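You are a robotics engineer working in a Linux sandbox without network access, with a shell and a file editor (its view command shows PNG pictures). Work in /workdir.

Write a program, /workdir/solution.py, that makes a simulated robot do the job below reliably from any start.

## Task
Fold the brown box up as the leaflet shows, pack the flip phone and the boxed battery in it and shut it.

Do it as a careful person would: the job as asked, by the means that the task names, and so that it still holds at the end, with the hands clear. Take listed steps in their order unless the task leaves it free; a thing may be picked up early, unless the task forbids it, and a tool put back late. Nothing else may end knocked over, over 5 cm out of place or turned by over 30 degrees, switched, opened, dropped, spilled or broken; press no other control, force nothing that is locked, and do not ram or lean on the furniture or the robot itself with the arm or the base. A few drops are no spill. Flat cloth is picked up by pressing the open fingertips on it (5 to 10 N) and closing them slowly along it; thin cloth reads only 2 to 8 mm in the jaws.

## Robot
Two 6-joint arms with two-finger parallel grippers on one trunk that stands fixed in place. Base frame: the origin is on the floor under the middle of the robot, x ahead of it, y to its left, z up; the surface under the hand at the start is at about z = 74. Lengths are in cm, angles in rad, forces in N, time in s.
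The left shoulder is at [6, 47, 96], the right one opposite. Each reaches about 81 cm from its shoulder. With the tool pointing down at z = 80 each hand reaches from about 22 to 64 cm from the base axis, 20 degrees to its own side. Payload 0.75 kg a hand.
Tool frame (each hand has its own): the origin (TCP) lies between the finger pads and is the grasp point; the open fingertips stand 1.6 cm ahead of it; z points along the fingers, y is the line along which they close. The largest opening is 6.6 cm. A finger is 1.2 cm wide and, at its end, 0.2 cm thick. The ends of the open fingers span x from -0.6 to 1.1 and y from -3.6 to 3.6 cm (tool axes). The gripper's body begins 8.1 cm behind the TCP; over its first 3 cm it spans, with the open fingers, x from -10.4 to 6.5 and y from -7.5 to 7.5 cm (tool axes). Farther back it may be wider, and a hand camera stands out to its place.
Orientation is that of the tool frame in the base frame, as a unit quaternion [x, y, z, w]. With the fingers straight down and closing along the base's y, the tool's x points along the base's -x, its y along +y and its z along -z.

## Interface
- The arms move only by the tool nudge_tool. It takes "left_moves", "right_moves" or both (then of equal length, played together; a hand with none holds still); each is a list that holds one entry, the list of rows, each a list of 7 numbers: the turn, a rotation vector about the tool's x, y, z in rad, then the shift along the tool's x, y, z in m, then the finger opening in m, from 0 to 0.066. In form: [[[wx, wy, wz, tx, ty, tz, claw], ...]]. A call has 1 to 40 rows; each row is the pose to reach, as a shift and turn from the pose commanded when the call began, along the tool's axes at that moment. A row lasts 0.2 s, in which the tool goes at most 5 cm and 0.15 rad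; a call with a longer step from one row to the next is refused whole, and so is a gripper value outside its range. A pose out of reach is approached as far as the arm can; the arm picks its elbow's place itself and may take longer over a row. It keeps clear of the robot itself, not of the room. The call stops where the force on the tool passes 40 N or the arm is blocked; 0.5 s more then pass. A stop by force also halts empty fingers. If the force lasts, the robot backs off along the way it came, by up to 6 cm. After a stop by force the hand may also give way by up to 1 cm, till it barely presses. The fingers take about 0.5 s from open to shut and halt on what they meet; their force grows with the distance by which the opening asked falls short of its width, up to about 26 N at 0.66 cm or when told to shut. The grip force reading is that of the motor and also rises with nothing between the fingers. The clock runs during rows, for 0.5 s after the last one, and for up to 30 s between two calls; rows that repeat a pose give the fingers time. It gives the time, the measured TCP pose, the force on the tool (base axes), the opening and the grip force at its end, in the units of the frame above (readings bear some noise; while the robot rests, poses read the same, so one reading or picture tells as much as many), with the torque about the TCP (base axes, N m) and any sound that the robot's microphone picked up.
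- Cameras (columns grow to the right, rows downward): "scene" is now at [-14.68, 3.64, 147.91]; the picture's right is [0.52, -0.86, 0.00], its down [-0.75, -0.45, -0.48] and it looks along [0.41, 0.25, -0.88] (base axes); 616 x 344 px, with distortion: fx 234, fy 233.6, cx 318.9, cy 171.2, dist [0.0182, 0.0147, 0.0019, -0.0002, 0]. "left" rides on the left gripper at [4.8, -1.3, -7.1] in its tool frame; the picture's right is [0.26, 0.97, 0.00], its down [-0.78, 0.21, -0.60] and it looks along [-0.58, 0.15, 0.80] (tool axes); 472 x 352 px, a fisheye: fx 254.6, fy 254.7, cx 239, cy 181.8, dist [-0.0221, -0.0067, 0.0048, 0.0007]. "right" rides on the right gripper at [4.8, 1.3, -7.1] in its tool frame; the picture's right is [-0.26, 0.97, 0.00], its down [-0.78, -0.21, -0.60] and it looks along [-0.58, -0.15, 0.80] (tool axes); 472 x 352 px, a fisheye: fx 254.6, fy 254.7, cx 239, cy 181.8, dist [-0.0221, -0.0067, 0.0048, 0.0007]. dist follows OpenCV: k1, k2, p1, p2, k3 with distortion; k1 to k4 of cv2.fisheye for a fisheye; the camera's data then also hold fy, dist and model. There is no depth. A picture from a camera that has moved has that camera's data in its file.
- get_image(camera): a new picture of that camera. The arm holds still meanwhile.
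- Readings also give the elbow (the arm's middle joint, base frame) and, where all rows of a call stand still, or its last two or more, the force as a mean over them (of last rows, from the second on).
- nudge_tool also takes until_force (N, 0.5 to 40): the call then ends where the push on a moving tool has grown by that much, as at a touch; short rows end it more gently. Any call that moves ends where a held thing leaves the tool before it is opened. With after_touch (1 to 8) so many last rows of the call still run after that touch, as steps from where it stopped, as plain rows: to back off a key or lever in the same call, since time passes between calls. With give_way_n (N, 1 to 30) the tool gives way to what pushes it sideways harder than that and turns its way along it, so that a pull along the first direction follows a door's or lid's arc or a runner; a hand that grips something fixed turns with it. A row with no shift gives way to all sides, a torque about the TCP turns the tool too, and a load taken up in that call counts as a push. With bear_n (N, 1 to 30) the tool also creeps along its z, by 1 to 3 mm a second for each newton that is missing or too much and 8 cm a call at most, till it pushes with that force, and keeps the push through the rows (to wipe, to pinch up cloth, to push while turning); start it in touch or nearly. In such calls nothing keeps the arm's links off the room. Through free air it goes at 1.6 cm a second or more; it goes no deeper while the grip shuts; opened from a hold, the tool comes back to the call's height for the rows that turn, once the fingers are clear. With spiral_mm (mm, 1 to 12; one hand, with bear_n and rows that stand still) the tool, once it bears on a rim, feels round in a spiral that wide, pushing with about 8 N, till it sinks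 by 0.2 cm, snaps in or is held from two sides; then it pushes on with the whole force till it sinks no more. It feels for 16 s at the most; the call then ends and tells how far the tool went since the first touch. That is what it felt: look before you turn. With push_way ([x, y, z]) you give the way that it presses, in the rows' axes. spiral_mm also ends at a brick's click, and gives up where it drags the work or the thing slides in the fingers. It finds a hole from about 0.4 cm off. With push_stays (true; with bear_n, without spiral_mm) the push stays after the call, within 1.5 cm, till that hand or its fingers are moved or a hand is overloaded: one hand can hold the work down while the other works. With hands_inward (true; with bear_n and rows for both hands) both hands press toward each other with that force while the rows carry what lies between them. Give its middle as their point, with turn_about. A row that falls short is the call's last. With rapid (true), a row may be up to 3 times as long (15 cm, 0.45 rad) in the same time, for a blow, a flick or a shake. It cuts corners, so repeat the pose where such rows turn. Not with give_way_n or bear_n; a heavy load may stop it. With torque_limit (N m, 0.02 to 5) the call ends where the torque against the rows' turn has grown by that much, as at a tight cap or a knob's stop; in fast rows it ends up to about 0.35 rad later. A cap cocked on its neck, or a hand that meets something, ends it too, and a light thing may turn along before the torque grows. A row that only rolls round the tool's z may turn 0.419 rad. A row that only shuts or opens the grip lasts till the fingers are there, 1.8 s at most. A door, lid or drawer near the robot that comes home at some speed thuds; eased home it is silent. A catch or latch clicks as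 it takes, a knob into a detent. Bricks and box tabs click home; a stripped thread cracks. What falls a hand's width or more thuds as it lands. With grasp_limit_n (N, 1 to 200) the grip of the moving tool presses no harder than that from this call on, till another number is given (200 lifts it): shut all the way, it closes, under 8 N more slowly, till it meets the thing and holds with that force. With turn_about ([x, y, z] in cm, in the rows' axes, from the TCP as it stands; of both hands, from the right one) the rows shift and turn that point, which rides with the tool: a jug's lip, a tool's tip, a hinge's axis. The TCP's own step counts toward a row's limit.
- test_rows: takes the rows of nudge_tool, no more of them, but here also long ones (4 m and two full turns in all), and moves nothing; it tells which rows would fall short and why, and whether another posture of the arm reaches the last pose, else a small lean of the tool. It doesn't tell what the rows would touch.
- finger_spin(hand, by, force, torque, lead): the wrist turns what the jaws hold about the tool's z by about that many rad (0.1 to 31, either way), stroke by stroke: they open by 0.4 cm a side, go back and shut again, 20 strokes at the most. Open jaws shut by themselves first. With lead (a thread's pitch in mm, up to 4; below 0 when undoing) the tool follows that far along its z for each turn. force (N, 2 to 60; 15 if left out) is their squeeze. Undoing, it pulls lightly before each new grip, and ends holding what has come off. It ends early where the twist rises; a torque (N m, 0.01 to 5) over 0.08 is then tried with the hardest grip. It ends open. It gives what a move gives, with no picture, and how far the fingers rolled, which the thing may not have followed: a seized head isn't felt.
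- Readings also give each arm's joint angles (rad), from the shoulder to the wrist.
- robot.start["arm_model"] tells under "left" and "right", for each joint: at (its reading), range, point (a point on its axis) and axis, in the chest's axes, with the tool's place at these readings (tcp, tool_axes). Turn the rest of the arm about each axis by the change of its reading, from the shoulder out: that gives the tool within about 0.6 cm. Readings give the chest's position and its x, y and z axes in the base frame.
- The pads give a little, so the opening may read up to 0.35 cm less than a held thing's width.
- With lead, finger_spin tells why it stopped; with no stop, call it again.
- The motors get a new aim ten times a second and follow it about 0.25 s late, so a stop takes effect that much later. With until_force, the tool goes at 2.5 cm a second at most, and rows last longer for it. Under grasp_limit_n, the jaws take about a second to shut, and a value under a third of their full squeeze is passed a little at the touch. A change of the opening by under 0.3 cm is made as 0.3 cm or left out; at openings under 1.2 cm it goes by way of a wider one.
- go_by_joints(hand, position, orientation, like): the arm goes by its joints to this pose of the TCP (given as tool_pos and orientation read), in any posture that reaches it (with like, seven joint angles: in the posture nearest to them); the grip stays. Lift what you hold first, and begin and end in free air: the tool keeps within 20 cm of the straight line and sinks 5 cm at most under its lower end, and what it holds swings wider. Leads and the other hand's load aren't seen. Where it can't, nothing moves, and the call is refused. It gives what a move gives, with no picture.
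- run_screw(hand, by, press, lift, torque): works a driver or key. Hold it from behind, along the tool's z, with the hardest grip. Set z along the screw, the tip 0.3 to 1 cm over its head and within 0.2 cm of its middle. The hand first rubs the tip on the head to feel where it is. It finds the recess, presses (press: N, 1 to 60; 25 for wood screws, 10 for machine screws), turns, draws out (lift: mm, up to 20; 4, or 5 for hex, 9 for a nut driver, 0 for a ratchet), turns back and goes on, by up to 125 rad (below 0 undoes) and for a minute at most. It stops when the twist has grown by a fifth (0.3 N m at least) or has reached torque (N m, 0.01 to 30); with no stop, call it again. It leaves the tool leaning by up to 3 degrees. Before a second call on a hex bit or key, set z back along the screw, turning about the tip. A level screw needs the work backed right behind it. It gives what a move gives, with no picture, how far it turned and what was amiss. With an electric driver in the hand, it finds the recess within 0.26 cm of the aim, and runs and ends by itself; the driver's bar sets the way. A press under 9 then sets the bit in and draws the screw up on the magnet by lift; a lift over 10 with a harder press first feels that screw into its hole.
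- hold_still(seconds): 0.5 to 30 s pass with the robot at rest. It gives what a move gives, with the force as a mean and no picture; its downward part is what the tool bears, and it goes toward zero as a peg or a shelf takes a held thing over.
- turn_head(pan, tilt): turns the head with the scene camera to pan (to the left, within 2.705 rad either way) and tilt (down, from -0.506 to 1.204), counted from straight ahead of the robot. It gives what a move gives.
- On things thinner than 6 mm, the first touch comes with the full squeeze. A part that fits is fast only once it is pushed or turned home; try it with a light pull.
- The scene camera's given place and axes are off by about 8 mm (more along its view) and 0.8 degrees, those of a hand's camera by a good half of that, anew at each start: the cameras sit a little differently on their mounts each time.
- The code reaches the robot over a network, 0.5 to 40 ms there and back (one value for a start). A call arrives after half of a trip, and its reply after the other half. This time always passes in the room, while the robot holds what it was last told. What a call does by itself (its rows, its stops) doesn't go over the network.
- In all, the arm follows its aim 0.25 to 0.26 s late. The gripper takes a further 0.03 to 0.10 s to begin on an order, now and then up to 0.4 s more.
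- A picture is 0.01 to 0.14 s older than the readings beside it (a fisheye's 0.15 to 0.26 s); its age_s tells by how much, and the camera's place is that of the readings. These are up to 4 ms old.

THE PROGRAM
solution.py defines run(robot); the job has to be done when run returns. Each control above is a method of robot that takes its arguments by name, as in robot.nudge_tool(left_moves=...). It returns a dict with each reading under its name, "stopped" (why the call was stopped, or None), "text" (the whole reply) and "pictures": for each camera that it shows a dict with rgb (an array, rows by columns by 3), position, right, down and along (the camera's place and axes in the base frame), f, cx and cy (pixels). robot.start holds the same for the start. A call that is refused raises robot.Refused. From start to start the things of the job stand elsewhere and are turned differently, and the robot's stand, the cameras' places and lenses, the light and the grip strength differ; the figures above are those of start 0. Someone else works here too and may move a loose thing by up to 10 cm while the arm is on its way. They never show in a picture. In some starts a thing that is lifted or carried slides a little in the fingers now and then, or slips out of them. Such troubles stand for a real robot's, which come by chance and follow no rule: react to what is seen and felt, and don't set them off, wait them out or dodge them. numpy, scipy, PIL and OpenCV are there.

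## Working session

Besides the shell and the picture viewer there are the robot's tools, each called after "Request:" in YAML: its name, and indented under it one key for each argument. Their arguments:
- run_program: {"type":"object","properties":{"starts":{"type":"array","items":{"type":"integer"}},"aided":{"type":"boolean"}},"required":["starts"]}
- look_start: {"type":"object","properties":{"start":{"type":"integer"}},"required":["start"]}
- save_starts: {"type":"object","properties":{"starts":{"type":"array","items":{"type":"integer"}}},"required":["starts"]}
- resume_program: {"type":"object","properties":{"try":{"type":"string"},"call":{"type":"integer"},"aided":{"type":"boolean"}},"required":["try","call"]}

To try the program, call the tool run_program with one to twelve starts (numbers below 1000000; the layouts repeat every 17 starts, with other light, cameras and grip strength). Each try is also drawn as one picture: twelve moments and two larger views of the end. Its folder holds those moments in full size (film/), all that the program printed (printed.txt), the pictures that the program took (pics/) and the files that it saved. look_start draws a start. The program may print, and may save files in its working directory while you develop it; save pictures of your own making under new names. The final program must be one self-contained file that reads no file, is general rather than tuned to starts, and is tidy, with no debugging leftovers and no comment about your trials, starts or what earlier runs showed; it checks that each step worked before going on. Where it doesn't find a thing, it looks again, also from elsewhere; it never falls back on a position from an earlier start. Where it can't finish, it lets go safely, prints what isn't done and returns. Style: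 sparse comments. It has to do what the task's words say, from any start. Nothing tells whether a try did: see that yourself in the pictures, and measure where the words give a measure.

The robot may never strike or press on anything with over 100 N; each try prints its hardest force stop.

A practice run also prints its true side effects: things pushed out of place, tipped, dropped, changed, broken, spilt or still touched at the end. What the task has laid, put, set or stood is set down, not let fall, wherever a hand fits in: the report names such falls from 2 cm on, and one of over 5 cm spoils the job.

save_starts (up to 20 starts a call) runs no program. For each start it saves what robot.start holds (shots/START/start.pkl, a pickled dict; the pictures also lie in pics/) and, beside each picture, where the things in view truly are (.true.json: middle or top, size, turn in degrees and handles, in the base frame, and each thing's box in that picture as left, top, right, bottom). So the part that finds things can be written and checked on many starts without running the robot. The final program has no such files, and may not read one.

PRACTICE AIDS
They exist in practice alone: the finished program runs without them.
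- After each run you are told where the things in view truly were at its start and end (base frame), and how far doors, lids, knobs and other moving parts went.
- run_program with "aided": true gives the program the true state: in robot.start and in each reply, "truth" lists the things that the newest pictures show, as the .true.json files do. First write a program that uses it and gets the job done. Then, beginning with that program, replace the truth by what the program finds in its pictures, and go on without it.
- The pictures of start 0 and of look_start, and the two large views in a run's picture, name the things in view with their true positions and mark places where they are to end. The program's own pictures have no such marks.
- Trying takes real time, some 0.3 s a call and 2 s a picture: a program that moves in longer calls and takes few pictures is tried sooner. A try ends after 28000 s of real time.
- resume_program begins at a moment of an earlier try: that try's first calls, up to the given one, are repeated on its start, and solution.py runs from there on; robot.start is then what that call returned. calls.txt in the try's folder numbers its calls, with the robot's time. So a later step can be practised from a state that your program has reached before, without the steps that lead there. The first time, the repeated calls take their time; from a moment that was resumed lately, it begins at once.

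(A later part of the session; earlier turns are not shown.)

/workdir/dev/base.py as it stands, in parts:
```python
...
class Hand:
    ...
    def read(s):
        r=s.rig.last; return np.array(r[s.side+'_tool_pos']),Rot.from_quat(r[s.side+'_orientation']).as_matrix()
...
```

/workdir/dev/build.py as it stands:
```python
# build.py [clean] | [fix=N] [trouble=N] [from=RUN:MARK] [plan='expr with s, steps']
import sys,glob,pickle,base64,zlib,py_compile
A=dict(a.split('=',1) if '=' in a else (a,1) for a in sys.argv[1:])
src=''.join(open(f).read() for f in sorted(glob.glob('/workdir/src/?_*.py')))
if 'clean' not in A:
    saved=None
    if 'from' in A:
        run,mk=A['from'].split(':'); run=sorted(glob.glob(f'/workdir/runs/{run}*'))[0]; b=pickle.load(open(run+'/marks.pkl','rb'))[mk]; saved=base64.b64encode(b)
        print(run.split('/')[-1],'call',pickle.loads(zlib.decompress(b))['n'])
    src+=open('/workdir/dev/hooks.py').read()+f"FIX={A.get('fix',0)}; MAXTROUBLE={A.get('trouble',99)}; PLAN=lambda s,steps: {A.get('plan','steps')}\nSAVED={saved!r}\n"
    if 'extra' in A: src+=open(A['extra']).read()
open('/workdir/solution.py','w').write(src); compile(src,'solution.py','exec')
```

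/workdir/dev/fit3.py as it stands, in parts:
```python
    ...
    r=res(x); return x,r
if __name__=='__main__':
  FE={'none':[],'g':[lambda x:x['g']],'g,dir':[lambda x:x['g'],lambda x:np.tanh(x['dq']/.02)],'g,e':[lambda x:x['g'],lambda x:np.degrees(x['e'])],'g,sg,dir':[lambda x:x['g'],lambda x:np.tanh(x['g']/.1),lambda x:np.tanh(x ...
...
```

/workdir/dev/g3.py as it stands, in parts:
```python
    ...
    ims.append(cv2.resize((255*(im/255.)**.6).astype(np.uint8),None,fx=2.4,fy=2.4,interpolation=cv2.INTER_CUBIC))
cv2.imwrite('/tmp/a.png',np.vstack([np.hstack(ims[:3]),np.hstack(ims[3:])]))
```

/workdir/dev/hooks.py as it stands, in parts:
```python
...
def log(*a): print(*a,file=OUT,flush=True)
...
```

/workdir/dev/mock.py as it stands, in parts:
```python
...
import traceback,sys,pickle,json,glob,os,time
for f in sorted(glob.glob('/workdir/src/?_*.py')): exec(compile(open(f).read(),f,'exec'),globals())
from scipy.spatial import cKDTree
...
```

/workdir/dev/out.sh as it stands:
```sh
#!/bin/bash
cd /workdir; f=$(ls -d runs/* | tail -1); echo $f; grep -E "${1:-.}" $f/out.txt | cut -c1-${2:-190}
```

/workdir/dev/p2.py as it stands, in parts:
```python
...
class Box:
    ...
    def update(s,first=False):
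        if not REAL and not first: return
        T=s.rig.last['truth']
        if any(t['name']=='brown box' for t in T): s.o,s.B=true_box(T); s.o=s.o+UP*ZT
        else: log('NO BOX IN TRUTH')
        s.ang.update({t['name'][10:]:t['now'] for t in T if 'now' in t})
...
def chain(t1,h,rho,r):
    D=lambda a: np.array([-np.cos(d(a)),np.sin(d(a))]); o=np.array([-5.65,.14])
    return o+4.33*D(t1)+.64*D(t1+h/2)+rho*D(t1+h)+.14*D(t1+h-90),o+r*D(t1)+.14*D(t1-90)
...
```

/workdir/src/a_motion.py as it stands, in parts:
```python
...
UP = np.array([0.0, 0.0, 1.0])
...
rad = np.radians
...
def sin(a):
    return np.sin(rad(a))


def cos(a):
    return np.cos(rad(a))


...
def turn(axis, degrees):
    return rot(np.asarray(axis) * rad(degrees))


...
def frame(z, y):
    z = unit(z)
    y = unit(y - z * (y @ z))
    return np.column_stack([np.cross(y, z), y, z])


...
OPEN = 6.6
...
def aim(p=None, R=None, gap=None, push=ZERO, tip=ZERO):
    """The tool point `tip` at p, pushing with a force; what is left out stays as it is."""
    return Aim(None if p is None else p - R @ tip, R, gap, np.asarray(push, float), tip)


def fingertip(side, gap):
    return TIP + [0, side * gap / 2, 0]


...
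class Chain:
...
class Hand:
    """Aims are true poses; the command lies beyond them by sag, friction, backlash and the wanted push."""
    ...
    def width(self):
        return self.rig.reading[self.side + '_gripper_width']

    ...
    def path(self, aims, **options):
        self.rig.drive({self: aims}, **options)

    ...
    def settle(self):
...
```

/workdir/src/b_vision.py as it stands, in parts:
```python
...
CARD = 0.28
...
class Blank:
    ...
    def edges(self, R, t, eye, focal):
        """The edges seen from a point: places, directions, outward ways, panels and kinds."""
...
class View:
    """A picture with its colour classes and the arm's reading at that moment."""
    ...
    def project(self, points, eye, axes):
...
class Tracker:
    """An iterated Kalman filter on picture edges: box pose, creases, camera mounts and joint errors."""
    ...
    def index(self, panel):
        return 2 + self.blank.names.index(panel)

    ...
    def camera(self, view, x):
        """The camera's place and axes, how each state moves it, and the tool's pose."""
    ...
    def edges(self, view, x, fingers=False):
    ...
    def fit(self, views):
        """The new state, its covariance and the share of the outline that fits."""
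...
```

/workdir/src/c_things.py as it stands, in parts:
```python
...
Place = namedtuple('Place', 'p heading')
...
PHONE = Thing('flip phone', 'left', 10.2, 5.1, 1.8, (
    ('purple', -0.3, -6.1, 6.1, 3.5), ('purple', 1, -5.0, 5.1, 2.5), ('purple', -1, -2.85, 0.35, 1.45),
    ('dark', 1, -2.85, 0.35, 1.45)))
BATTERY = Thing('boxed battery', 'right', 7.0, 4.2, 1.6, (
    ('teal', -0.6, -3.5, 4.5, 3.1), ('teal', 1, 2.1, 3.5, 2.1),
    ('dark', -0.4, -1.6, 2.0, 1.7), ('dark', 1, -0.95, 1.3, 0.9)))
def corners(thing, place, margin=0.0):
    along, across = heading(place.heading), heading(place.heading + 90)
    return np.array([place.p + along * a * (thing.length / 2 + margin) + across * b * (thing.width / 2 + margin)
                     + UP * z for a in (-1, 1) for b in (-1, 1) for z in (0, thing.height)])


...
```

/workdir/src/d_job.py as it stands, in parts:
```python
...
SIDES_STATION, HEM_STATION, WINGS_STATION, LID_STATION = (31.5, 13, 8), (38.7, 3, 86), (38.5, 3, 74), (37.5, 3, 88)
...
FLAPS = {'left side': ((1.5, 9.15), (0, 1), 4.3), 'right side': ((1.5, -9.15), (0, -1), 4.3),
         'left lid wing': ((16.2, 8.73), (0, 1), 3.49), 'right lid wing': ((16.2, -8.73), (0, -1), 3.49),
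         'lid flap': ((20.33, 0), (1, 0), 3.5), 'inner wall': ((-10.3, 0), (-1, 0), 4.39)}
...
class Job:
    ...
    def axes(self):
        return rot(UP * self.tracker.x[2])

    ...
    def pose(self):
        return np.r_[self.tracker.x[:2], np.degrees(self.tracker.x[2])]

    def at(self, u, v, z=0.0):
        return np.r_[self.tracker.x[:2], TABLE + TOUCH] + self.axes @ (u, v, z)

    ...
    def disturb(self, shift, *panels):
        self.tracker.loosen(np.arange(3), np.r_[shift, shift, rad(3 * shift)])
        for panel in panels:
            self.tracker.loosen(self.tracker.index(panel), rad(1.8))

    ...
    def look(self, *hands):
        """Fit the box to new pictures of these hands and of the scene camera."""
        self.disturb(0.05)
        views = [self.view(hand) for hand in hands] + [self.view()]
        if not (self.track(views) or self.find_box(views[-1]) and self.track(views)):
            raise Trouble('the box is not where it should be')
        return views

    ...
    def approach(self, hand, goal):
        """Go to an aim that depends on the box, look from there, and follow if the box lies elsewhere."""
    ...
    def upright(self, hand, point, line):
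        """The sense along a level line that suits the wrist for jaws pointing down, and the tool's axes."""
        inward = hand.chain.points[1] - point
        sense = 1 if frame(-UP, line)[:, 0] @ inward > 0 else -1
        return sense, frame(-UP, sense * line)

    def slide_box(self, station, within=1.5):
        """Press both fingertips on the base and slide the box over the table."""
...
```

```bash
cd /workdir && grep -E "slide_box" runs/040_start2/out.txt | cut -c1-200 | head -48; grep -E "LOOK|SIGHT|MARK|TROUBLE|!|END|GAVE" runs/040_start9/out.txt | cut -c1-170 | head -70
```

```text
LOOK14 #77 fold_sides:1110/slide_box:1005/approach:954 ok [0.99 0.88] dpose [0.3 0.3 0.8]
#78 fold_sides:1110/slide_box:1007 l [1.4 0.1 0.8] e [-0.1  0.1 -0.4] g6.60 F [ 1. -2.  2.] 
#79 fold_sides:1110/slide_box:1008/settle:207 l [1.7 0.2 2.2] e [-0.1  0.2 -0.6] g6.60 F [-1.  1. -5.] 
#80 fold_sides:1110/slide_box:1008/settle:207 l [ 1.8 -0.2  2.7] e [ 0.1 -0.2 -0.1] g6.60 F [ 2. -4. -5.] 
#81 fold_sides:1110/slide_box:1009 l [ 1.7 -0.1  0.4] e [ 0.2 -0.1  0.1] g6.56 F [ 6. -8. 13.] 
#82 fold_sides:1110/slide_box:1011 l [-1.6  4.3  0.2] e [-0.2  0.4 -0.1] g6.60 F [ 7. -6.  3.]  box[30.7 12.7 10. ]
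#83 fold_sides:1110/slide_box:1013 l [-1.4  4.2  7.3] e [ 0.2 -0.1  0.3] g6.60 F [ 2. -3. -3.]  box[30.7 12.9 10. ]
LOOK15 #85 fold_sides:1110/slide_box:1016 ok [0.99 0.83] dpose [0.3 0.2 0.1]
LOOK22 #132 fold_sides:1110/slide_box:1005/approach:954 ok [0.99 0.78] dpose [0.4 0.3 0.3] lbe=-6(+5.7) lfe=-6(+5.8)
#133 fold_sides:1110/slide_box:1007 l [ 1.5 -0.1  1.3] e [-0.  -0.1  0.1] g6.60 F [ 1. -1.  2.] 
#134 fold_sides:1110/slide_box:1009 l [1.4 0.1 0.3] e [-0.1  0.1 -0. ] g6.53 F [ 1. -2. 14.] 
#135 fold_sides:1110/slide_box:1011 l [2.7 3.8 0.2] e [ 0.5  0.5 -0.1] g6.60 F [ 4. -9.  4.]  box[31.6 12.8 10. ]
#136 fold_sides:1110/slide_box:1013 l [2.5 3.9 6.9] e [-0.2  0.1 -0.1] g6.60 F [-0.  1. -4.] 
LOOK23 #138 fold_sides:1110/slide_box:1016 ok [0.99 0.84] dpose [0.3 0.3 0.4] lbe=-6(+5.7) lfe=-6(+5.7)
LOOK34 #216 fold_ears:1185/slide_box:1005/approach:954 ok [0.99 0.98] dpose [0.1 0.3 0.3] lbe=-6(+5.5) lfe=-6(+5.5)
#217 fold_ears:1185/slide_box:1007 l [1.6 0.1 1.2] e [ 0.1  0.1 -0. ] g6.60 F [ 1. -2.  2.] 
#218 fold_ears:1185/slide_box:1009 l [1.6 0.1 0.3] e [0.1 0.1 0. ] g6.60 F [-0.  0. 15.] 
#219 fold_ears:1185/slide_box:1011 l [  7.5 -16.3   0.2] e [ 0.2 -0.2 -0.1] g6.56 F [-3. 10. 12.]  box[34.4  2.8 13. ]
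#220 fold_ears:1185/slide_box:1013 l [  7.4 -16.2   6.3] e [-0.1  0.1 -0.7] g6.60 F [-1. -0. -4.] 
LOOK35 #222 fold_ears:1185/slide_box:1016 FAILED [0.02 0.06] dpose [ 4.  -2.3 69.7] lbe=-6(+5.5) lfe=-6(+5.5)
LOOK36 #225 fold_ears:1185/slide_box:1005/approach:954 ok [0.98 0.75] dpose [ 0.1  0.2 -0.1] lbe=-6(+5.5) lfe=-6(+5.4)
#226 fold_ears:1185/slide_box:1007 l [1.6 0.  1.4] e [0.1 0.  0.2] g6.60 F [ 0. -1.  3.] 
#227 fold_ears:1185/slide_box:1008/settle:207 l [1.8 0.  2.6] e [ 0.   0.  -0.2] g6.60 F [-1.  2.  2.] 
#228 fold_ears:1185/slide_box:1008/settle:207 l [1.7 0.  2.5] e [-0.1  0.  -0.3] g6.60 F [ 1. -1. -4.] 
#229 fold_ears:1185/slide_box:1009 l [ 1.5 -0.2  0.3] e [ 0.  -0.2  0. ] g6.53 F [ 1. -3. 11.] 
#230 fold_ears:1185/slide_box:1011 l [6.4 1.4 0.3] e [1.9 0.9 0. ] g6.60 F [-9. 12. 14.]  box[36.4  2.1 14. ]
#231 fold_ears:1185/slide_box:1013 l [6.4 1.3 6.6] e [ 0.  -0.1 -0.4] g6.60 F [-1. -1. -5.] 
LOOK37 #233 fold_ears:1185/slide_box:1016 FAILED [0.01 0.16] dpose [ 2.1  3.1 75.1] lbe=-6(+5.5) lfe=-6(+5.4)
LOOK38 #236 fold_ears:1185/slide_box:1005/approach:954 ok [0.98 0.9 ] dpose [0.1 0.2 0.4] lbe=-6(+5.5) lfe=-6(+5.3)
#237 fold_ears:1185/slide_box:1007 l [ 1.5 -0.1  1.3] e [-0.  -0.1  0.1] g6.60 F [ 2. -2.  2.] 
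#238 fold_ears:1185/slide_box:1008/settle:207 l [1.7 0.2 2.5] e [-0.1  0.2 -0.3] g6.60 F [-1.  1.  1.] 
#239 fold_ears:1185/slide_box:1008/settle:207 l [ 1.7 -0.   2.9] e [-0.  -0.   0.1] g6.60 F [-7. 10.  2.] 
#240 fold_ears:1185/slide_box:1009 l [ 1.6 -0.2  0.3] e [ 0.1 -0.2  0. ] g6.56 F [ 6. -7. 12.] 
#241 fold_ears:1185/slide_box:1011 l [4.6 2.8 0.3] e [1.9 1.2 0.1] g6.60 F [ 3. -3.  7.]  box[36.8  2.2 14. ]
#242 fold_ears:1185/slide_box:1013 l [4.5 2.8 6.7] e [-0.1 -0.  -0.3] g6.60 F [-0. -1. -4.] 
LOOK39 #244 fold_ears:1185/slide_box:1016 FAILED [0.01 0.16] dpose [ 1.8  3.  75.4] lbe=-6(+5.5) lfe=-6(+5.3)
LOOK40 #247 fold_ears:1185/slide_box:1005/approach:954 ok [0.98 0.91] dpose [0.1 0.1 0.5] lbe=-6(+5.5) lfe=-6(+5.2)
#248 fold_ears:1185/slide_box:1007 l [1.4 0.  1.3] e [-0.1  0.   0.1] g6.60 F [ 1. -2.  2.] 
#249 fold_ears:1185/slide_box:1009 l [1.4 0.1 0.3] e [-0.1  0.1 -0. ] g6.56 F [ 1. -2. 16.] 
#250 fold_ears:1185/slide_box:1011 l [4.1 2.6 0.2] e [ 1.7  1.  -0. ] g6.60 F [ 3. -2. 10.]  box[37.3  2.  15. ]
#251 fold_ears:1185/slide_box:1013 l [4.1 2.6 6.6] e [-0.1 -0.  -0.4] g6.60 F [-1. -1. -4.] 
LOOK41 #253 fold_ears:1185/slide_box:1016 FAILED [0.01 0.16] dpose [ 1.9  3.  74.8] lbe=-6(+5.5) lfe=-6(+5.2)
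TROUBLE #253 the box does not slide to its place ['where:1659', 'fold_ears:1185', 'slide_box:1017']
MARK survey.0 0 t=0
LOOK0 #4 survey:971/find_box:948 ok [0.98] dpose [ 0.7  0.4 -0.3]
LOOK1 #7 survey:983 ok [0.99 0.98] dpose [ 0.5 -0.  -0.4]
LOOK2 #10 survey:983 ok [0.99 0.99] dpose [ 0.4 -0.1 -0.3]
LOOK3 #13 survey:983 ok [0.98 0.99] dpose [ 0.3 -0.1 -0.3]
LOOK4 #16 survey:983 ok [0.98 0.98] dpose [ 0.3 -0.2 -0.3]
LOOK5 #19 survey:983 ok [0.96 0.98] dpose [ 0.3 -0.1 -0.4]
LOOK6 #22 survey:983 ok [0.99 0.98] dpose [ 0.3 -0.1 -0.4]
LOOK7 #26 survey:983 ok [0.98 0.98] dpose [ 0.3 -0.1 -0.4]
LOOK8 #29 survey:983 ok [0.98 0.98] dpose [ 0.2 -0.1 -0.6]
LOOK9 #32 survey:983 ok [0.99 0.98] dpose [ 0.2 -0.1 -0.7]
LOOK10 #35 survey:983 ok [0.99 0.98] dpose [ 0.3 -0.  -0.5]
LOOK11 #38 survey:983 ok [0.99 0.98] dpose [ 0.2 -0.1 -0.5]
LOOK12 #41 survey:983 ok [0.98 0.98] dpose [ 0.2 -0.1 -0.5]
MARK clear_table.0 42 t=54
SIGHT0 #43 clear_table:1398/find:1301 boxed battery [ 41.4 -11.3  74. ] 264 0.55 err [ 0.17 -0.24  0.  ] -3
SIGHT1 #44 _table:1399/set_aside:1390/take:1345/find:1301 boxed battery [ 41.4 -11.3  74. ] 264 0.56 err [ 0.17 -0.24  0.  ] -3
SIGHT2 #46 table:1399/set_aside:1390/take:1349/sight:1336 boxed battery [ 41.1 -11.2  74. ] 266 0.90 err [-0.05 -0.12  0.  ] -1
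SIGHT3 #59 clear_table:1399/set_aside:1393/sight:1336 boxed battery [ 50.9 -13.7  74. ] 270 0.90 err [-0.09 -0.12  0.  ] -1
SIGHT4 #62 clear_table:1400/find:1301 flip phone [49.9 35.4 74. ] 210 0.63 err [ 0.07 -0.48  0.  ] -1
SIGHT5 #63 _table:1401/set_aside:1390/take:1345/find:1301 flip phone [49.9 35.4 74. ] 210 0.64 err [ 0.07 -0.48  0.  ] -1
SIGHT6 #65 table:1401/set_aside:1390/take:1349/sight:1336 flip phone [49.5 35.6 74. ] 210 0.86 err [-0.26 -0.27  0.  ] -1
SIGHT7 #77 clear_table:1401/set_aside:1393/sight:1336 flip phone [40. 42. 74.] 180 0.84 err [-0.5 -0.3  0. ] 0
MARK fold_sides.0 79 t=99
LOOK13 #82 fold_sides:1110/slide_box:1005/approach:954 ok [0.99 0.99] dpose [ 0.2 -0.1 -0.5]
LOOK14 #90 fold_sides:1110/slide_box:1016 ok [0.98 0.97] dpose [ 0.1 -0.1 -0.5]
LOOK15 #93 fold_sides:1110/slide_box:1005/approach:954 ok [0.99 0.97] dpose [ 0.1 -0.1 -0.5]
LOOK16 #101 fold_sides:1110/slide_box:1016 ok [0.99 0.97] dpose [ 0.2 -0.  -0. ]
LOOK17 #104 fold_sides:1110/slide_box:1005/approach:954 ok [0.99 0.97] dpose [ 0.2 -0.   0. ]
LOOK18 #112 fold_sides:1110/slide_box:1016 ok [0.99 0.97] dpose [ 0.2 -0.   0.3]
LOOK19 #115 fold_sides:1110/slide_box:1005/approach:954 ok [0.99 0.97] dpose [ 0.2 -0.   0.2]
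LOOK20 #123 fold_sides:1110/slide_box:1016 ok [0.99 0.97] dpose [ 0.2 -0.1 -0.4]
TROUBLE #123 the box does not slide to its place ['where:1659', 'fold_sides:1110', 'slide_box:1017']
LOOK21 #126 recover_:1667/recover:1574 ok [0.97] dpose [ 0.2 -0.1 -0.4]
MARK fold_sides.1 126 t=141
LOOK22 #129 fold_sides:1110/slide_box:1005/approach:954 ok [0.99 0.97] dpose [ 0.2 -0.1 -0.4]
LOOK23 #137 fold_sides:1110/slide_box:1016 ok [0.98 0.97] dpose [ 0.2 -0.1 -0.1]
MARK fold_ls.0 137 t=152
LOOK24 #140 ld_sides:1111/fold:1104/bend:1068/approach:954 ok [0.98 0.97] dpose [ 0.2 -0.1 -0.1]
LOOK25 #149 fold_sides:1111/fold:1104/bend:1098 ok [0.99 0.94] dpose [ 0.1 -0.1 -0.3] ls=15(+1.1)
LOOK26 #158 fold_sides:1111/fold:1104/bend:1098 ok [0.99 0.96] dpose [0.2 0.  0.1] ls=27(+2.4)
LOOK27 #167 fold_sides:1111/fold:1104/bend:1098 ok [0.98 0.97] dpose [ 0.1 -0.  -0.4] ls=84(-0.5)
MARK fold_rs.0 167 t=202
LOOK28 #170 ld_sides:1111/fold:1104/bend:1068/approach:954 ok [0.97 0.96] dpose [ 0.2 -0.1 -0.4]
LOOK29 #179 fold_sides:1111/fold:1104/bend:1098 ok [0.95 0.96] dpose [ 0.2 -0.1  0. ] rs=0(+1.6)
LOOK30 #187 fold_sides:1111/fold:1104/bend:1098 ok [0.97 0.94] dpose [ 0.2 -0.  -0.1] rs=13(+2.0)
LOOK31 #196 fold_sides:1111/fold:1104/bend:1098 ok [0.97 0.96] dpose [ 0.1 -0.2 -0.2] rs=21(-0.2)
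LOOK32 #205 fold_sides:1111/fold:1104/bend:1098 ok [0.97 0.94] dpose [ 0.1 -0.1 -0. ] rs=23(+1.2)
LOOK33 #208 ld_sides:1111/fold:1104/bend:1068/approach:954 ok [0.98 0.95] dpose [ 0.1 -0.1  0.1]
LOOK34 #217 fold_sides:1111/fold:1104/bend:1098 ok [0.96 0.94] dpose [ 0.2 -0.  -0.3] rs=31(-0.8)
LOOK35 #220 ld_sides:1111/fold:1104/bend:1068/approach:954 ok [0.97 0.96] dpose [ 0.1 -0.  -0.3]
LOOK36 #229 fold_sides:1111/fold:1104/bend:1098 ok [0.95 0.96] dpose [ 0.1 -0.1 -0.4] rs=80(-0.8)
LOOK37 #232 ld_sides:1111/fold:1104/bend:1068/approach:954 ok [0.98 0.97] dpose [ 0.1 -0.  -0.3]
LOOK38 #242 fold_sides:1111/fold:1104/bend:1098 ok [0.96 0.97] dpose [ 0.2 -0.  -0.6] rfe=-8(+8.0) rs=85(+15.7)FIXED rbe=-8(+8.1)FIXED
MARK fold_ears.0 242 t=318
LOOK39 #245 fold_ears:1185/slide_box:1005/approach:954 ok [0.99 0.98] dpose [ 0.1  0.  -0.5] rfe=-8(+8.0)
LOOK40 #253 fold_ears:1185/slide_box:1016 FAILED [0.1  0.05] dpose [ 3.7 -3.7 73.7] rfe=-8(+8.0)
LOOK41 #256 fold_ears:1185/slide_box:1005/approach:954 ok [0.99 0.96] dpose [ 0.  -0.1 -0.1] rfe=-8(+7.9)
LOOK42 #264 fold_ears:1185/slide_box:1016 FAILED [0.   0.12] dpose [ 3.   3.2 72.9] rfe=-8(+7.9)
LOOK43 #267 fold_ears:1185/slide_box:1005/approach:954 ok [0.99 0.94] dpose [ 0.   0.  -0.3] rfe=-8(+7.9)
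LOOK44 #275 fold_ears:1185/slide_box:1016 FAILED [0.04 0.14] dpose [ 0.5  2.5 70. ] rfe=-8(+7.9)
LOOK45 #278 fold_ears:1185/slide_box:1005/approach:954 ok [0.99 0.97] dpose [-0.  -0.1 -0.4] rfe=-8(+7.8)
LOOK46 #286 fold_ears:1185/slide_box:1016 FAILED [0.03 0.13] dpose [ 0.5  1.6 65.9] rfe=-8(+7.8)
TROUBLE #286 the box does not slide to its place ['where:1659', 'fold_ears:1185', 'slide_box:1017']
GAVE UP
END t=375 {'rfe': -8, 'rs': 84, 'ls': 82, 'lfe': 0, 'rbe': -8, 'lbe': 0, 'fw': 0, 'wt': 0, 'iw': 0, 'bw': 0, 'rlW': 0, 'llW': 0, 'l': 0, 'lf': 0}
```

View /workdir/runs/040_start2/film.png

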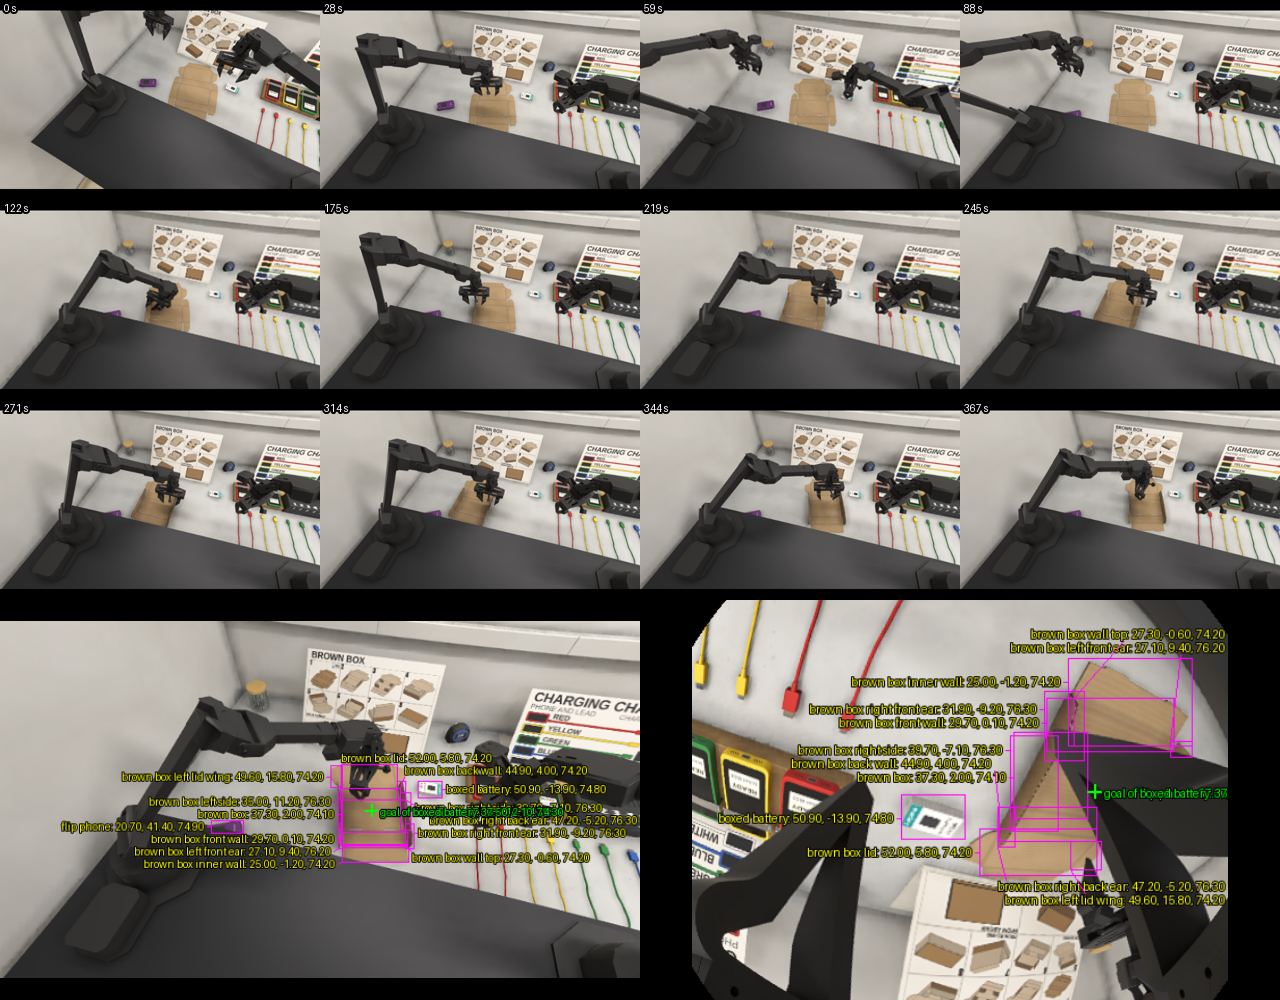

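```bash
cd /workdir && awk '/MARK fold_ls.0/,/LOOK18/' runs/040_start2/out.txt | grep -v LOOK | sed 's/fold_sides:1111\/fold:1104\///' | cut -c1-150; echo; awk '/MARK fold_rs.0/,/LOOK30/' runs/040_start2/out.txt | grep -v LOOK| sed 's/fold_sides:1111\/fold:1104\///' | cut -c1-150
```

```text
MARK fold_ls.0 85 t=100
#86 4/bend:1068/approach:953/travel:960/travel:224 l [ 1.8 10.7  8.4] e [ 0.1 -0.   0.3] g6.60 F [ 5. -6. -3.] 
#89 bend:1072 l [1.6 7.3 1.4] e [ 0.1 -0.1  0.2] g6.60 F [ 1. -2.  2.] 
#90 bend:1073/settle:207 l [ 1.7 10.9  2.5] e [-0.1  0.1 -0.1] g6.60 F [ 0. -0.  2.] 
#91 bend:1073/settle:207 l [ 1.8 10.7  2.5] e [ 0.  -0.  -0.1] g6.60 F [-5.  4.  1.] 
#92 bend:1074 l [1.7 7.1 0.3] e [ 0.2 -0.3  0.1] g6.49 F [ 6. -9. 11.] 
#93 bend:1076 l [1.6 7.8 0.2] e [ 0.1  0.4 -0.1] g5.51 F [-5. 12. 21.]  box[30.9 12.8 11. ]
#94 bend:1083 l [1.7 8.4 0.1] e [ 0.2  0.4 -0.2] g4.39 F [-3. 13. 24.] ls=38
#95 bend:1095 l [1.5 8.8 6.4] e [ 0.   0.  -0.1] g6.60 F [ 4. -5. -4.] ls=15 box[30.8 12.6 11. ]
#98 bend:1072 l [1.6 7.3 2.4] e [0.1 0.  0. ] g6.60 F [-4.  5.  2.] 
#99 bend:1074 l [1.5 7.1 0.3] e [ 0.  -0.1 -0. ] g6.60 F [ 4. -5. 11.] 
#100 bend:1076 l [1.4 7.6 0.2] e [-0.1  0.3 -0.1] g5.95 F [-5.  5. 21.]  box[30.7 12.8 11. ]
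#101 bend:1083 l [1.5 8.3 0. ] e [ 0.   0.7 -0.3] g4.05 F [-4. 14. 27.] ls=58 box[30.8 12.2 11. ]
#102 bend:1095 l [1.4 8.8 6.5] e [-0.1  0.1 -0. ] g6.60 F [ 4. -5. -3.] ls=30

MARK fold_rs.0 138 t=183
#139 4/bend:1068/approach:953/travel:960/travel:224 l [  1.7 -10.6   8.1] e [-0.   0.1  0. ] g6.60 F [-6. 10.  1.] 
#142 bend:1072 l [ 1.5 -7.4  1.2] e [ 0. -0. -0.] g6.60 F [-6. 10.  2.] 
#143 bend:1074 l [ 1.7 -7.6  0.2] e [ 0.2 -0.2 -0.1] g6.60 F [ 4. -4. 17.] 
#144 bend:1076 l [ 1.5 -7.8  0.2] e [ 0.  -0.4 -0.1] g5.51 F [  5. -12.  12.] rs=2
#145 bend:1083 l [ 1.5 -7.8 -0.1] e [-0.   0.3 -0.4] g4.05 F [ 4. -6.  8.] rs=0 box[31.5 13.4  9. ]
#146 bend:1095 l [ 1.6 -8.1  6.3] e [ 0.1  0.1 -0.2] g6.60 F [-2.  2. -3.]  box[31.5 13.6  9. ]
#149 bend:1072 l [ 1.6 -7.4  1.3] e [0.1 0.  0.1] g6.60 F [ 1. -2.  3.] 
#150 bend:1074 l [ 1.6 -7.3  0.2] e [ 0.1  0.1 -0. ] g6.53 F [ 1.  3. 18.] 
#151 bend:1076 l [ 1.5 -7.7  0.2] e [-0.  -0.3 -0.1] g5.64 F [-1. -4. 15.] 
#152 bend:1083 l [ 1.4 -7.7 -0. ] e [-0.1  0.2 -0.3] g4.32 F [ 5. -8.  7.] rs=2 box[31.5 14.1  7. ]
#153 bend:1095 l [ 1.5 -7.9  6.1] e [ 0.   0.2 -0.4] g6.56 F [-1.  1. -4.]  box[31.5 14.4  8. ]
#156 bend:1072 l [ 1.4 -7.5  1.4] e [-0.1 -0.1 -0. ] g6.56 F [ 1. -2.  3.] 
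#157 bend:1074 l [ 1.5 -7.4  0.3] e [-0. -0.  0.] g6.46 F [ 1.  1. 20.] 
#158 bend:1076 l [ 1.4 -7.7  0.3] e [-0.1 -0.3  0. ] g5.68 F [-1. -4. 16.]  box[31.5 14.2  8. ]
#159 bend:1083 l [ 1.3 -7.8  0. ] e [-0.2  0.1 -0.3] g4.22 F [ 4. -8.  8.] rs=11 box[31.6 15.   5. ]
#160 bend:1095 l [ 1.5 -8.1  6.1] e [ 0.   0.2 -0.4] g6.60 F [-0.  2. -4.]  box[31.7 15.2  5. ]
#163 bend:1072 l [ 1.5 -7.4  2.2] e [ 0.  -0.1 -0. ] g6.60 F [ 1. -2.  3.] 
#164 bend:1074 l [ 1.7 -7.2  0.3] e [0.2 0.1 0. ] g6.60 F [-1.  2. 18.] 
#165 bend:1076 l [ 1.6 -7.5  0.3] e [ 0.1 -0.2 -0. ] g5.51 F [ 3. -4. 17.] rs=13
   ! #166 stopped in row 16 (left hand): the held thing left the tool; the commanded pose is now the measured one
#167 bend:1083 l [ 1.4 -7.5  0. ] e [-0.1  0.3 -0.3] g3.77 F [ 3. -4. 10.] rs=20 box[31.9 16.6  1. ]
#168 bend:1095 l [ 1.5 -7.6  6.1] e [ 0.   0.3 -0.4] g6.60 F [-0.  2. -5.] 
#171 bend:1072 l [ 1.5 -7.   2.5] e [ 0.   0.2 -0.1] g6.60 F [-1. -1.  2.] 
#172 bend:1073/settle:207 l [  1.8 -10.3   4. ] e [ 0.1  0.2 -0.2] g6.60 F [-6.  8.  3.] 
#173 bend:1073/settle:207 l [  2.  -10.6   4.1] e [ 0.2 -0.  -0.1] g6.60 F [ 3. -4. -4.] 
#174 bend:1074 l [ 1.5 -7.1  0.3] e [-0.   0.1  0. ] g6.60 F [-0.  1. 18.] 
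#175 bend:1076 l [ 1.4 -7.3  0.3] e [-0.1 -0.1  0. ] g5.41 F [-0.  1. 16.] rs=23
#176 bend:1083 l [ 1.4 -7.6  0.1] e [-0.1  0.  -0.2] g3.71 F [ 2. -8. 15.] rs=66 box[32.1 17.6 -2. ]
#177 bend:1095 l [ 1.5 -7.9  6.2] e [-0.   0.2 -0.3] g6.60 F [-0.  2. -3.] rs=33
#180 bend:1072 l [ 1.6 -6.6  3.5] e [0.1 0.2 0.1] g6.60 F [ 3. -4.  0.] 
#181 bend:1073/settle:207 l [  1.8 -10.    5. ] e [ 0.1  0.1 -0.1] g6.60 F [0. 0. 1.] 
#182 bend:1073/settle:207 l [  1.7 -10.1   4.9] e [-0.1 -0.  -0.1] g6.60 F [ 2. -1.  2.] 
#183 bend:1074 l [ 1.4 -6.8  0.3] e [-0.1 -0.  -0. ] g6.60 F [ 1.  2. 18.] 
#184 bend:1076 l [ 1.4 -6.7  0.2] e [-0.1  0.1 -0. ] g5.37 F [ 3. -3. 19.] rs=40
#185 bend:1088 l [ 1.4 -7.1  0.2] e [-0.1 -0.  -0.1] g1.77 F [ 3. -7. 17.] rs=122
   ! #186 stopped in row 6 (left hand): the held thing left the tool; the commanded pose is now the measured one
#187 bend:1091 l [ 1.4 -7.3  0.2] e [-0.1 -0.2 -0.1] g0.82 F [ 0. -6. 15.] rs=116 box[32.3 19.  -3. ]
#189 bend:1095 l [ 1.5 -7.4  5.9] e [-0.   0.1 -0.6] g6.56 F [-1.  2. -4.] rs=70 box[32.4 19.3 -3. ]
```

```bash
cd /workdir && cat > dev/x_pinch.py <<'EOF'
def pinch_try(self,hand,name,first,squeeze,limit,more,top=9,press=15,back=2):
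    crease,way,length=FLAPS[name]; sense=self.upright(hand,self.at(*crease),self.axes@(*way,0))[0]
    def jaws(s,z,lean,gap,asked=None,down=0,back=0):
        out=self.axes@(*way,0); R=turn(np.cross(out,UP),lean)@frame(-UP,sense*out)
        return aim(self.at(*crease,z)+out*s,R,gap if asked is None else np.clip(asked,0,OPEN),-UP*down-out*back,fingertip(-sense,gap))
    def felt():
        gap=hand.width(); return (hand.at(fingertip(-sense,gap))-self.at(*crease))@self.axes@(*way,0),gap
    def span(lean): return -s*cos(lean)+np.sqrt(max(length**2-(s*sin(lean))**2,0))
    s=length+.55-OPEN; edge=length
    self.approach(hand,lambda: jaws(s,6.5,0,OPEN))
    hand.path([jaws(s,1.2,first,OPEN)]); hand.settle()
    hand.path([jaws(s,CARD,first,OPEN),jaws(s,CARD,first,OPEN,down=press-3)],step=.6); self.disturb(.8); p0=ST['pose'].copy(); out=self.axes[:2,:2]@way
    G=lambda: 'g%.2f %2.0fN a%4.1f slid%5.2f'%(hand.width(),self.rig.reading[hand.side+'_gripper_force'],ST['ang'][name],(ST['pose']-p0)[:2]@out)
    g0=hand.width()
    hand.path([jaws(s,CARD,first,edge-s,edge-s-squeeze,press,back)],hold=3,grasp_limit_n=200); s,gap=felt(); a=G()
    hand.path([jaws(s,CARD,f,span(f),span(f)-more,press) for f in np.r_[np.arange(first+1,3,1.),np.linspace(4,top,3)]],hold=1,grasp_limit_n=limit); b=G()
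    log('RES',name[0],first,squeeze,limit,more,press,'| g0 %.2f s%.2f'%(g0,s),a,'|',b)
    hand.path([jaws(s,CARD,top/2,OPEN,down=8),jaws(s,CARD+.5,2,OPEN),jaws(s,6.5,0,OPEN)],touch=True,hold=2)
    self.look(hand)
def drag(self,station):
    self.slide_box(np.r_[station[:2],self.pose()[2]],1.5)
def experiment(s):
    for first in -2.7,-3.7,-1.7:
        for squeeze,limit,more in (.8,15,1.1),(.8,10,1.1),(.55,10,1.1),(.55,8,1.1),(.55,12,1.5):
            drag(s,SIDES_STATION); pinch_try(s,s.left,'right side',first,squeeze,limit,more)
EOF
python3 dev/build.py fix=8 trouble=1 from=040_start2:fold_rs.0 plan='[("x",lambda: experiment(s))]' extra=dev/x_pinch.py
```

```text
040_start2 call 138
```

Request:
resume_program:
  try: "040_start2"
  call: 138
  aided: true

```text
start 2: the program ran to its end; ended at 357 s after 194 calls; force stops 0; side effects: none; picture: runs/041_start2/film.png
truly, at the start (base frame, cm): brown box middle [34.9, 9.5, 74.1], turned -78.0 degrees; flip phone middle [29.2, 36.7, 74.9], turned -63.0 degrees; brown box inside top [35.1, 9.5, 74.3], turned -78.0 degrees; boxed battery middle [47.9, -9.3, 74.8], turned 177.0 degrees; brown box right side middle [37.3, -1.6, 74.1], turned to 0.0 degrees (shut 90.0, open 0.0); brown box right front ear middle [29.5, -3.3, 74.1], turned to -0.0 degrees (shut 90.0, open 0.0); brown box right back ear middle [44.9, 0.1, 74.1], turned to 0.0 degrees (shut 90.0, open 0.0); brown box front wall middle [27.2, 7.8, 74.1], turned to -0.0 degrees (shut 90.0, open 0.0); brown box wall top middle [24.8, 7.3, 74.1], turned to -0.0 degrees (shut 90.0, open 0.0); brown box left lid wing middle [47.7, 22.8, 74.1], turned to 0.0 degrees (shut 90.0, open 0.0); brown box inner wall middle [22.4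, 6.7, 74.1], turned to -0.0 degrees (shut 90.0, open 0.0); brown box left back ear middle [40.1, 22.2, 74.1], turned to 0.0 degrees (shut 90.0, open 0.0); brown box back wall middle [42.5, 11.1, 74.1], turned to -0.0 degrees (shut 90.0, open 0.0); brown box right lid wing middle [52.1, 2.7, 74.1], turned to 0.0 degrees (shut 90.0, open 0.0); brown box left side middle [32.5, 20.5, 74.1], turned to 0.0 degrees (shut 90.0, open 0.0); brown box lid middle [49.7, 12.7, 74.1], turned to -0.0 degrees (shut 90.0, open 0.0)
truly, at the end (base frame, cm): brown box middle [31.5, 13.5, 74.1], turned -82.0 degrees; flip phone middle [20.7, 41.4, 74.9], turned -63.0 degrees; brown box inside top [31.6, 13.6, 74.3], turned -82.0 degrees; boxed battery middle [50.9, -13.9, 74.8], turned -179.0 degrees; red charging lead middle [29.0, -30.9, 74.2]; red small plug middle [42.1, -27.7, 74.4], turned -90.0 degrees; red large plug middle [42.2, -34.1, 74.4], turned -90.0 degrees; brown box left back ear middle [37.7, 24.2, 76.2], turned to -5.8 degrees (shut 90.0, open 0.0); brown box left side middle [30.1, 22.9, 76.3], turned to 81.7 degrees (shut 90.0, open 0.0); yellow small plug middle [42.1, -40.5, 74.4], turned -90.0 degrees; yellow charging lead middle [29.0, -43.7, 74.2]; brown box left lid wing middle [45.2, 25.9, 74.2], turned to 0.2 degrees (shut 90.0, open 0.0); brown box left front ear middle [22.1, 22.0, 76.2], turned to -5.7 degrees (shut 90.0, open 0.0); brown box right front ear middle [25.1, 1.2, 74.3], turned to 0.4 degrees (shut 90.0, open 0.0); brown box right side middle [33.1, 2.3, 74.3], turned to 2.9 degrees (shut 90.0, open 0.0); yellow large plug middle [42.2, -46.9, 74.4], turned -90.0 degrees
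truly, parts that move: brown box right side turns from 90 (shut) to 0 (open) degrees: 0 at the start, 0 to 17.3 on the way, 2.9 at the end; brown box right front ear turns from 90 (shut) to 0 (open) degrees: -0 at the start, -0 to 0.9 on the way, 0.4 at the end; brown box right back ear turns from 90 (shut) to 0 (open) degrees: 0 at the start, 0 to 0.4 on the way, 0.4 at the end; brown box front wall turns from 90 (shut) to 0 (open) degrees: -0 at the start, -0 to 1.1 on the way, 0.3 at the end; brown box wall top turns from 90 (shut) to 0 (open) degrees: -0 at the start, -0.1 to -0 on the way, -0.1 at the end; brown box left lid wing turns from 90 (shut) to 0 (open) degrees: 0 at the start, 0 to 0.2 on the way, 0.2 at the end; brown box inner wall turns from 90 (shut) to 0 (open) degrees: -0 at the start, -0.1 to -0 on the way, -0.1 at the end; brown box left back ear turns from 90 (shut) to 0 (open) degrees: 0 at the start, -20.8 to 0.4 on the way, -5.8 at the end
```

```bash
cd /workdir && dev/out.sh 'RES|TROU|CRASH|Error'
```

```text
runs/041_start2
RES r -2.7 0.8 15 1.1 15 | g0 6.60 s-1.20 g5.54 10N a 1.4 slid 0.00 | g4.76  8N a14.6 slid-0.30
RES r -2.7 0.8 10 1.1 15 | g0 6.46 s-1.23 g5.61 13N a 1.2 slid 0.12 | g5.54  7N a14.6 slid 0.12
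RES r -2.7 0.55 10 1.1 15 | g0 6.60 s-1.23 g5.71  7N a 1.1 slid 0.30 | g5.64 10N a15.2 slid 0.30
RES r -2.7 0.55 8 1.1 15 | g0 6.43 s-1.39 g5.81  9N a 0.5 slid 0.20 | g5.24  0N a 0.3 slid 0.20
RES r -2.7 0.55 12 1.5 15 | g0 6.53 s-1.30 g5.81  9N a 0.6 slid 0.20 | g5.64 10N a15.8 slid 0.20
RES r -3.7 0.8 15 1.1 15 | g0 6.39 s-0.91 g5.34  2N a 0.6 slid 0.12 | g4.35  8N a13.7 slid-0.08
RES r -3.7 0.8 10 1.1 15 | g0 6.46 s-0.95 g5.24  0N a 0.7 slid 0.00 | g5.03  8N a15.1 slid 0.00
RES r -3.7 0.55 10 1.1 15 | g0 6.49 s-0.98 g5.51  1N a 0.6 slid 0.21 | g5.34  9N a15.5 slid 0.21
RES r -3.7 0.55 8 1.1 15 | g0 6.49 s-1.27 g5.61  5N a 1.2 slid 0.10 | g5.51  7N a16.9 slid 0.00
RES r -3.7 0.55 12 1.5 15 | g0 6.43 s-1.00 g5.44  0N a 1.4 slid 0.10 | g5.17 10N a15.9 slid 0.11
RES r -1.7 0.8 15 1.1 15 | g0 6.60 s-1.17 g5.61 13N a 2.9 slid 0.21 | g4.59  6N a14.5 slid-0.18
RES r -1.7 0.8 10 1.1 15 | g0 6.60 s-1.34 g5.64 13N a 2.6 slid 0.10 | g5.61  8N a15.4 slid 0.10
RES r -1.7 0.55 10 1.1 15 | g0 6.60 s-1.25 g5.64  6N a 3.1 slid 0.21 | g5.58 10N a16.6 slid 0.21
RES r -1.7 0.55 8 1.1 15 | g0 6.60 s-1.43 g5.75  8N a 3.5 slid 0.20 | g5.68  7N a17.3 slid 0.20
RES r -1.7 0.55 12 1.5 15 | g0 6.60 s-1.40 g5.78  8N a 3.5 slid 0.10 | g5.64 10N a17.2 slid 0.10
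```

```bash
cd /workdir
cat > dev/looks.py <<'EOF'
# offline access to a run's looks: L=load('040_start9'); tr,views=rebuild(L,k)
import sys,pickle,json,glob,time
for f in sorted(glob.glob('/workdir/src/?_*.py')): exec(compile(open(f).read(),f,'exec'),globals())
np.set_printoptions(precision=2,suppress=True,linewidth=200)
def load(run): return pickle.load(open(sorted(glob.glob(f'/workdir/runs/{run}*'))[0]+'/looks.pkl','rb'))
def mkview(L,v):
    pic=dict(v['pic']); pic['rgb']=cv2.imdecode(pic['png'],1); hand=None
    if v['side']:
        hand=Hand.__new__(Hand); hand.side=v['side']; hand.chain=Chain.__new__(Chain); hand.chain.__dict__.update(L['chains'][v['side']]); hand.rig=type('R',(),dict(reading=v['read'])); hand.way=v['way']
    return View(pic,L['casts'][v['side'] or 'scene'],hand)
TR=Tracker()
def rebuild(L,k):
    r=L['looks'][k]; tr=TR; tr.x,tr.P,tr.finger_looks=r['x'].copy(),r['P'].copy(),dict(r['fl']); views=[mkview(L,v) for v in r['views']]
    for view in views:
        for t in PHONE,BATTERY:
            if t.name in r['places']:
                px=view.project(corners(t,Place(*r['places'][t.name]),.4),*tr.camera(view,tr.x)[:2])
                if abs(px).max()<1000: cv2.fillConvexPoly(view.hidden,cv2.convexHull(px.astype(np.int32)),1)
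    return tr,views
def draw(tr,view,x,scale=2,crop=None):
    im=cv2.resize(view.picture['rgb'][:,:,::-1],None,fx=scale,fy=scale,interpolation=cv2.INTER_CUBIC); e=tr.edges(view,x)
    for p,k in zip(e.pixels,e.kind): cv2.circle(im,tuple(np.round(((p+.5)*scale-.5)*8).astype(int).tolist()),8,[(0,0,255),(255,0,0),(0,255,0),(255,255,0),(0,255,255)][k],-1,cv2.LINE_AA,3)
    if not view.hand and len(e.pixels):
        c=((e.pixels.min(0)+e.pixels.max(0))/2*scale).astype(int); h,w=int(352*scale/3.2),int(472*scale/3.2); x0=np.clip(c[0]-w//2,0,im.shape[1]-w); y0=np.clip(c[1]-h//2,0,im.shape[0]-h)
        im=cv2.resize(view.picture['rgb'][:,:,::-1],None,fx=scale*3.2,fy=scale*3.2,interpolation=cv2.INTER_CUBIC)
        for p,k in zip(e.pixels,e.kind): cv2.circle(im,tuple(np.round(((p+.5)*scale*3.2-.5)*8).astype(int).tolist()),8,[(0,0,255),(255,0,0),(0,255,0),(255,255,0),(0,255,255)][k],-1,cv2.LINE_AA,3)
        im=im[int(y0*3.2):,int(x0*3.2):]
    return im[:int(352*scale),:int(472*scale)]
def true_x(tr,r,x):
    x=x.copy()
    for n,v in r['ang'].items(): x[tr.index(n)]=rad(v)
    return x
def show(L,ks,mode='post',scale=1.7,out='/tmp/a.png'):
    rows=[]
    for k in ks:
        tr,views=rebuild(L,k); r=L['looks'][k]; x=r['post'] if mode=='post' else r['x'] if mode=='prior' else true_x(tr,r,r['post']) if mode=='true' else tr.fit(views)[0]
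        ims=[draw(tr,v,x,scale) for v in views]; H,W=int(352*scale),int(472*scale); ims=[np.pad(i,((0,H-i.shape[0]),(0,W-i.shape[1]),(0,0))) for i in ims]; rows.append(np.hstack(ims))
    W=max(r.shape[1] for r in rows); cv2.imwrite(out,np.vstack([np.pad(r,((0,0),(0,W-r.shape[1]),(0,0))) for r in rows]))
if __name__=='__main__' and len(sys.argv)>2: show(load(sys.argv[1]),[int(a) for a in sys.argv[2].split(',')],*sys.argv[3:4])
EOF
python3 dev/looks.py 040_start9 38
```

```text
(no output)
```

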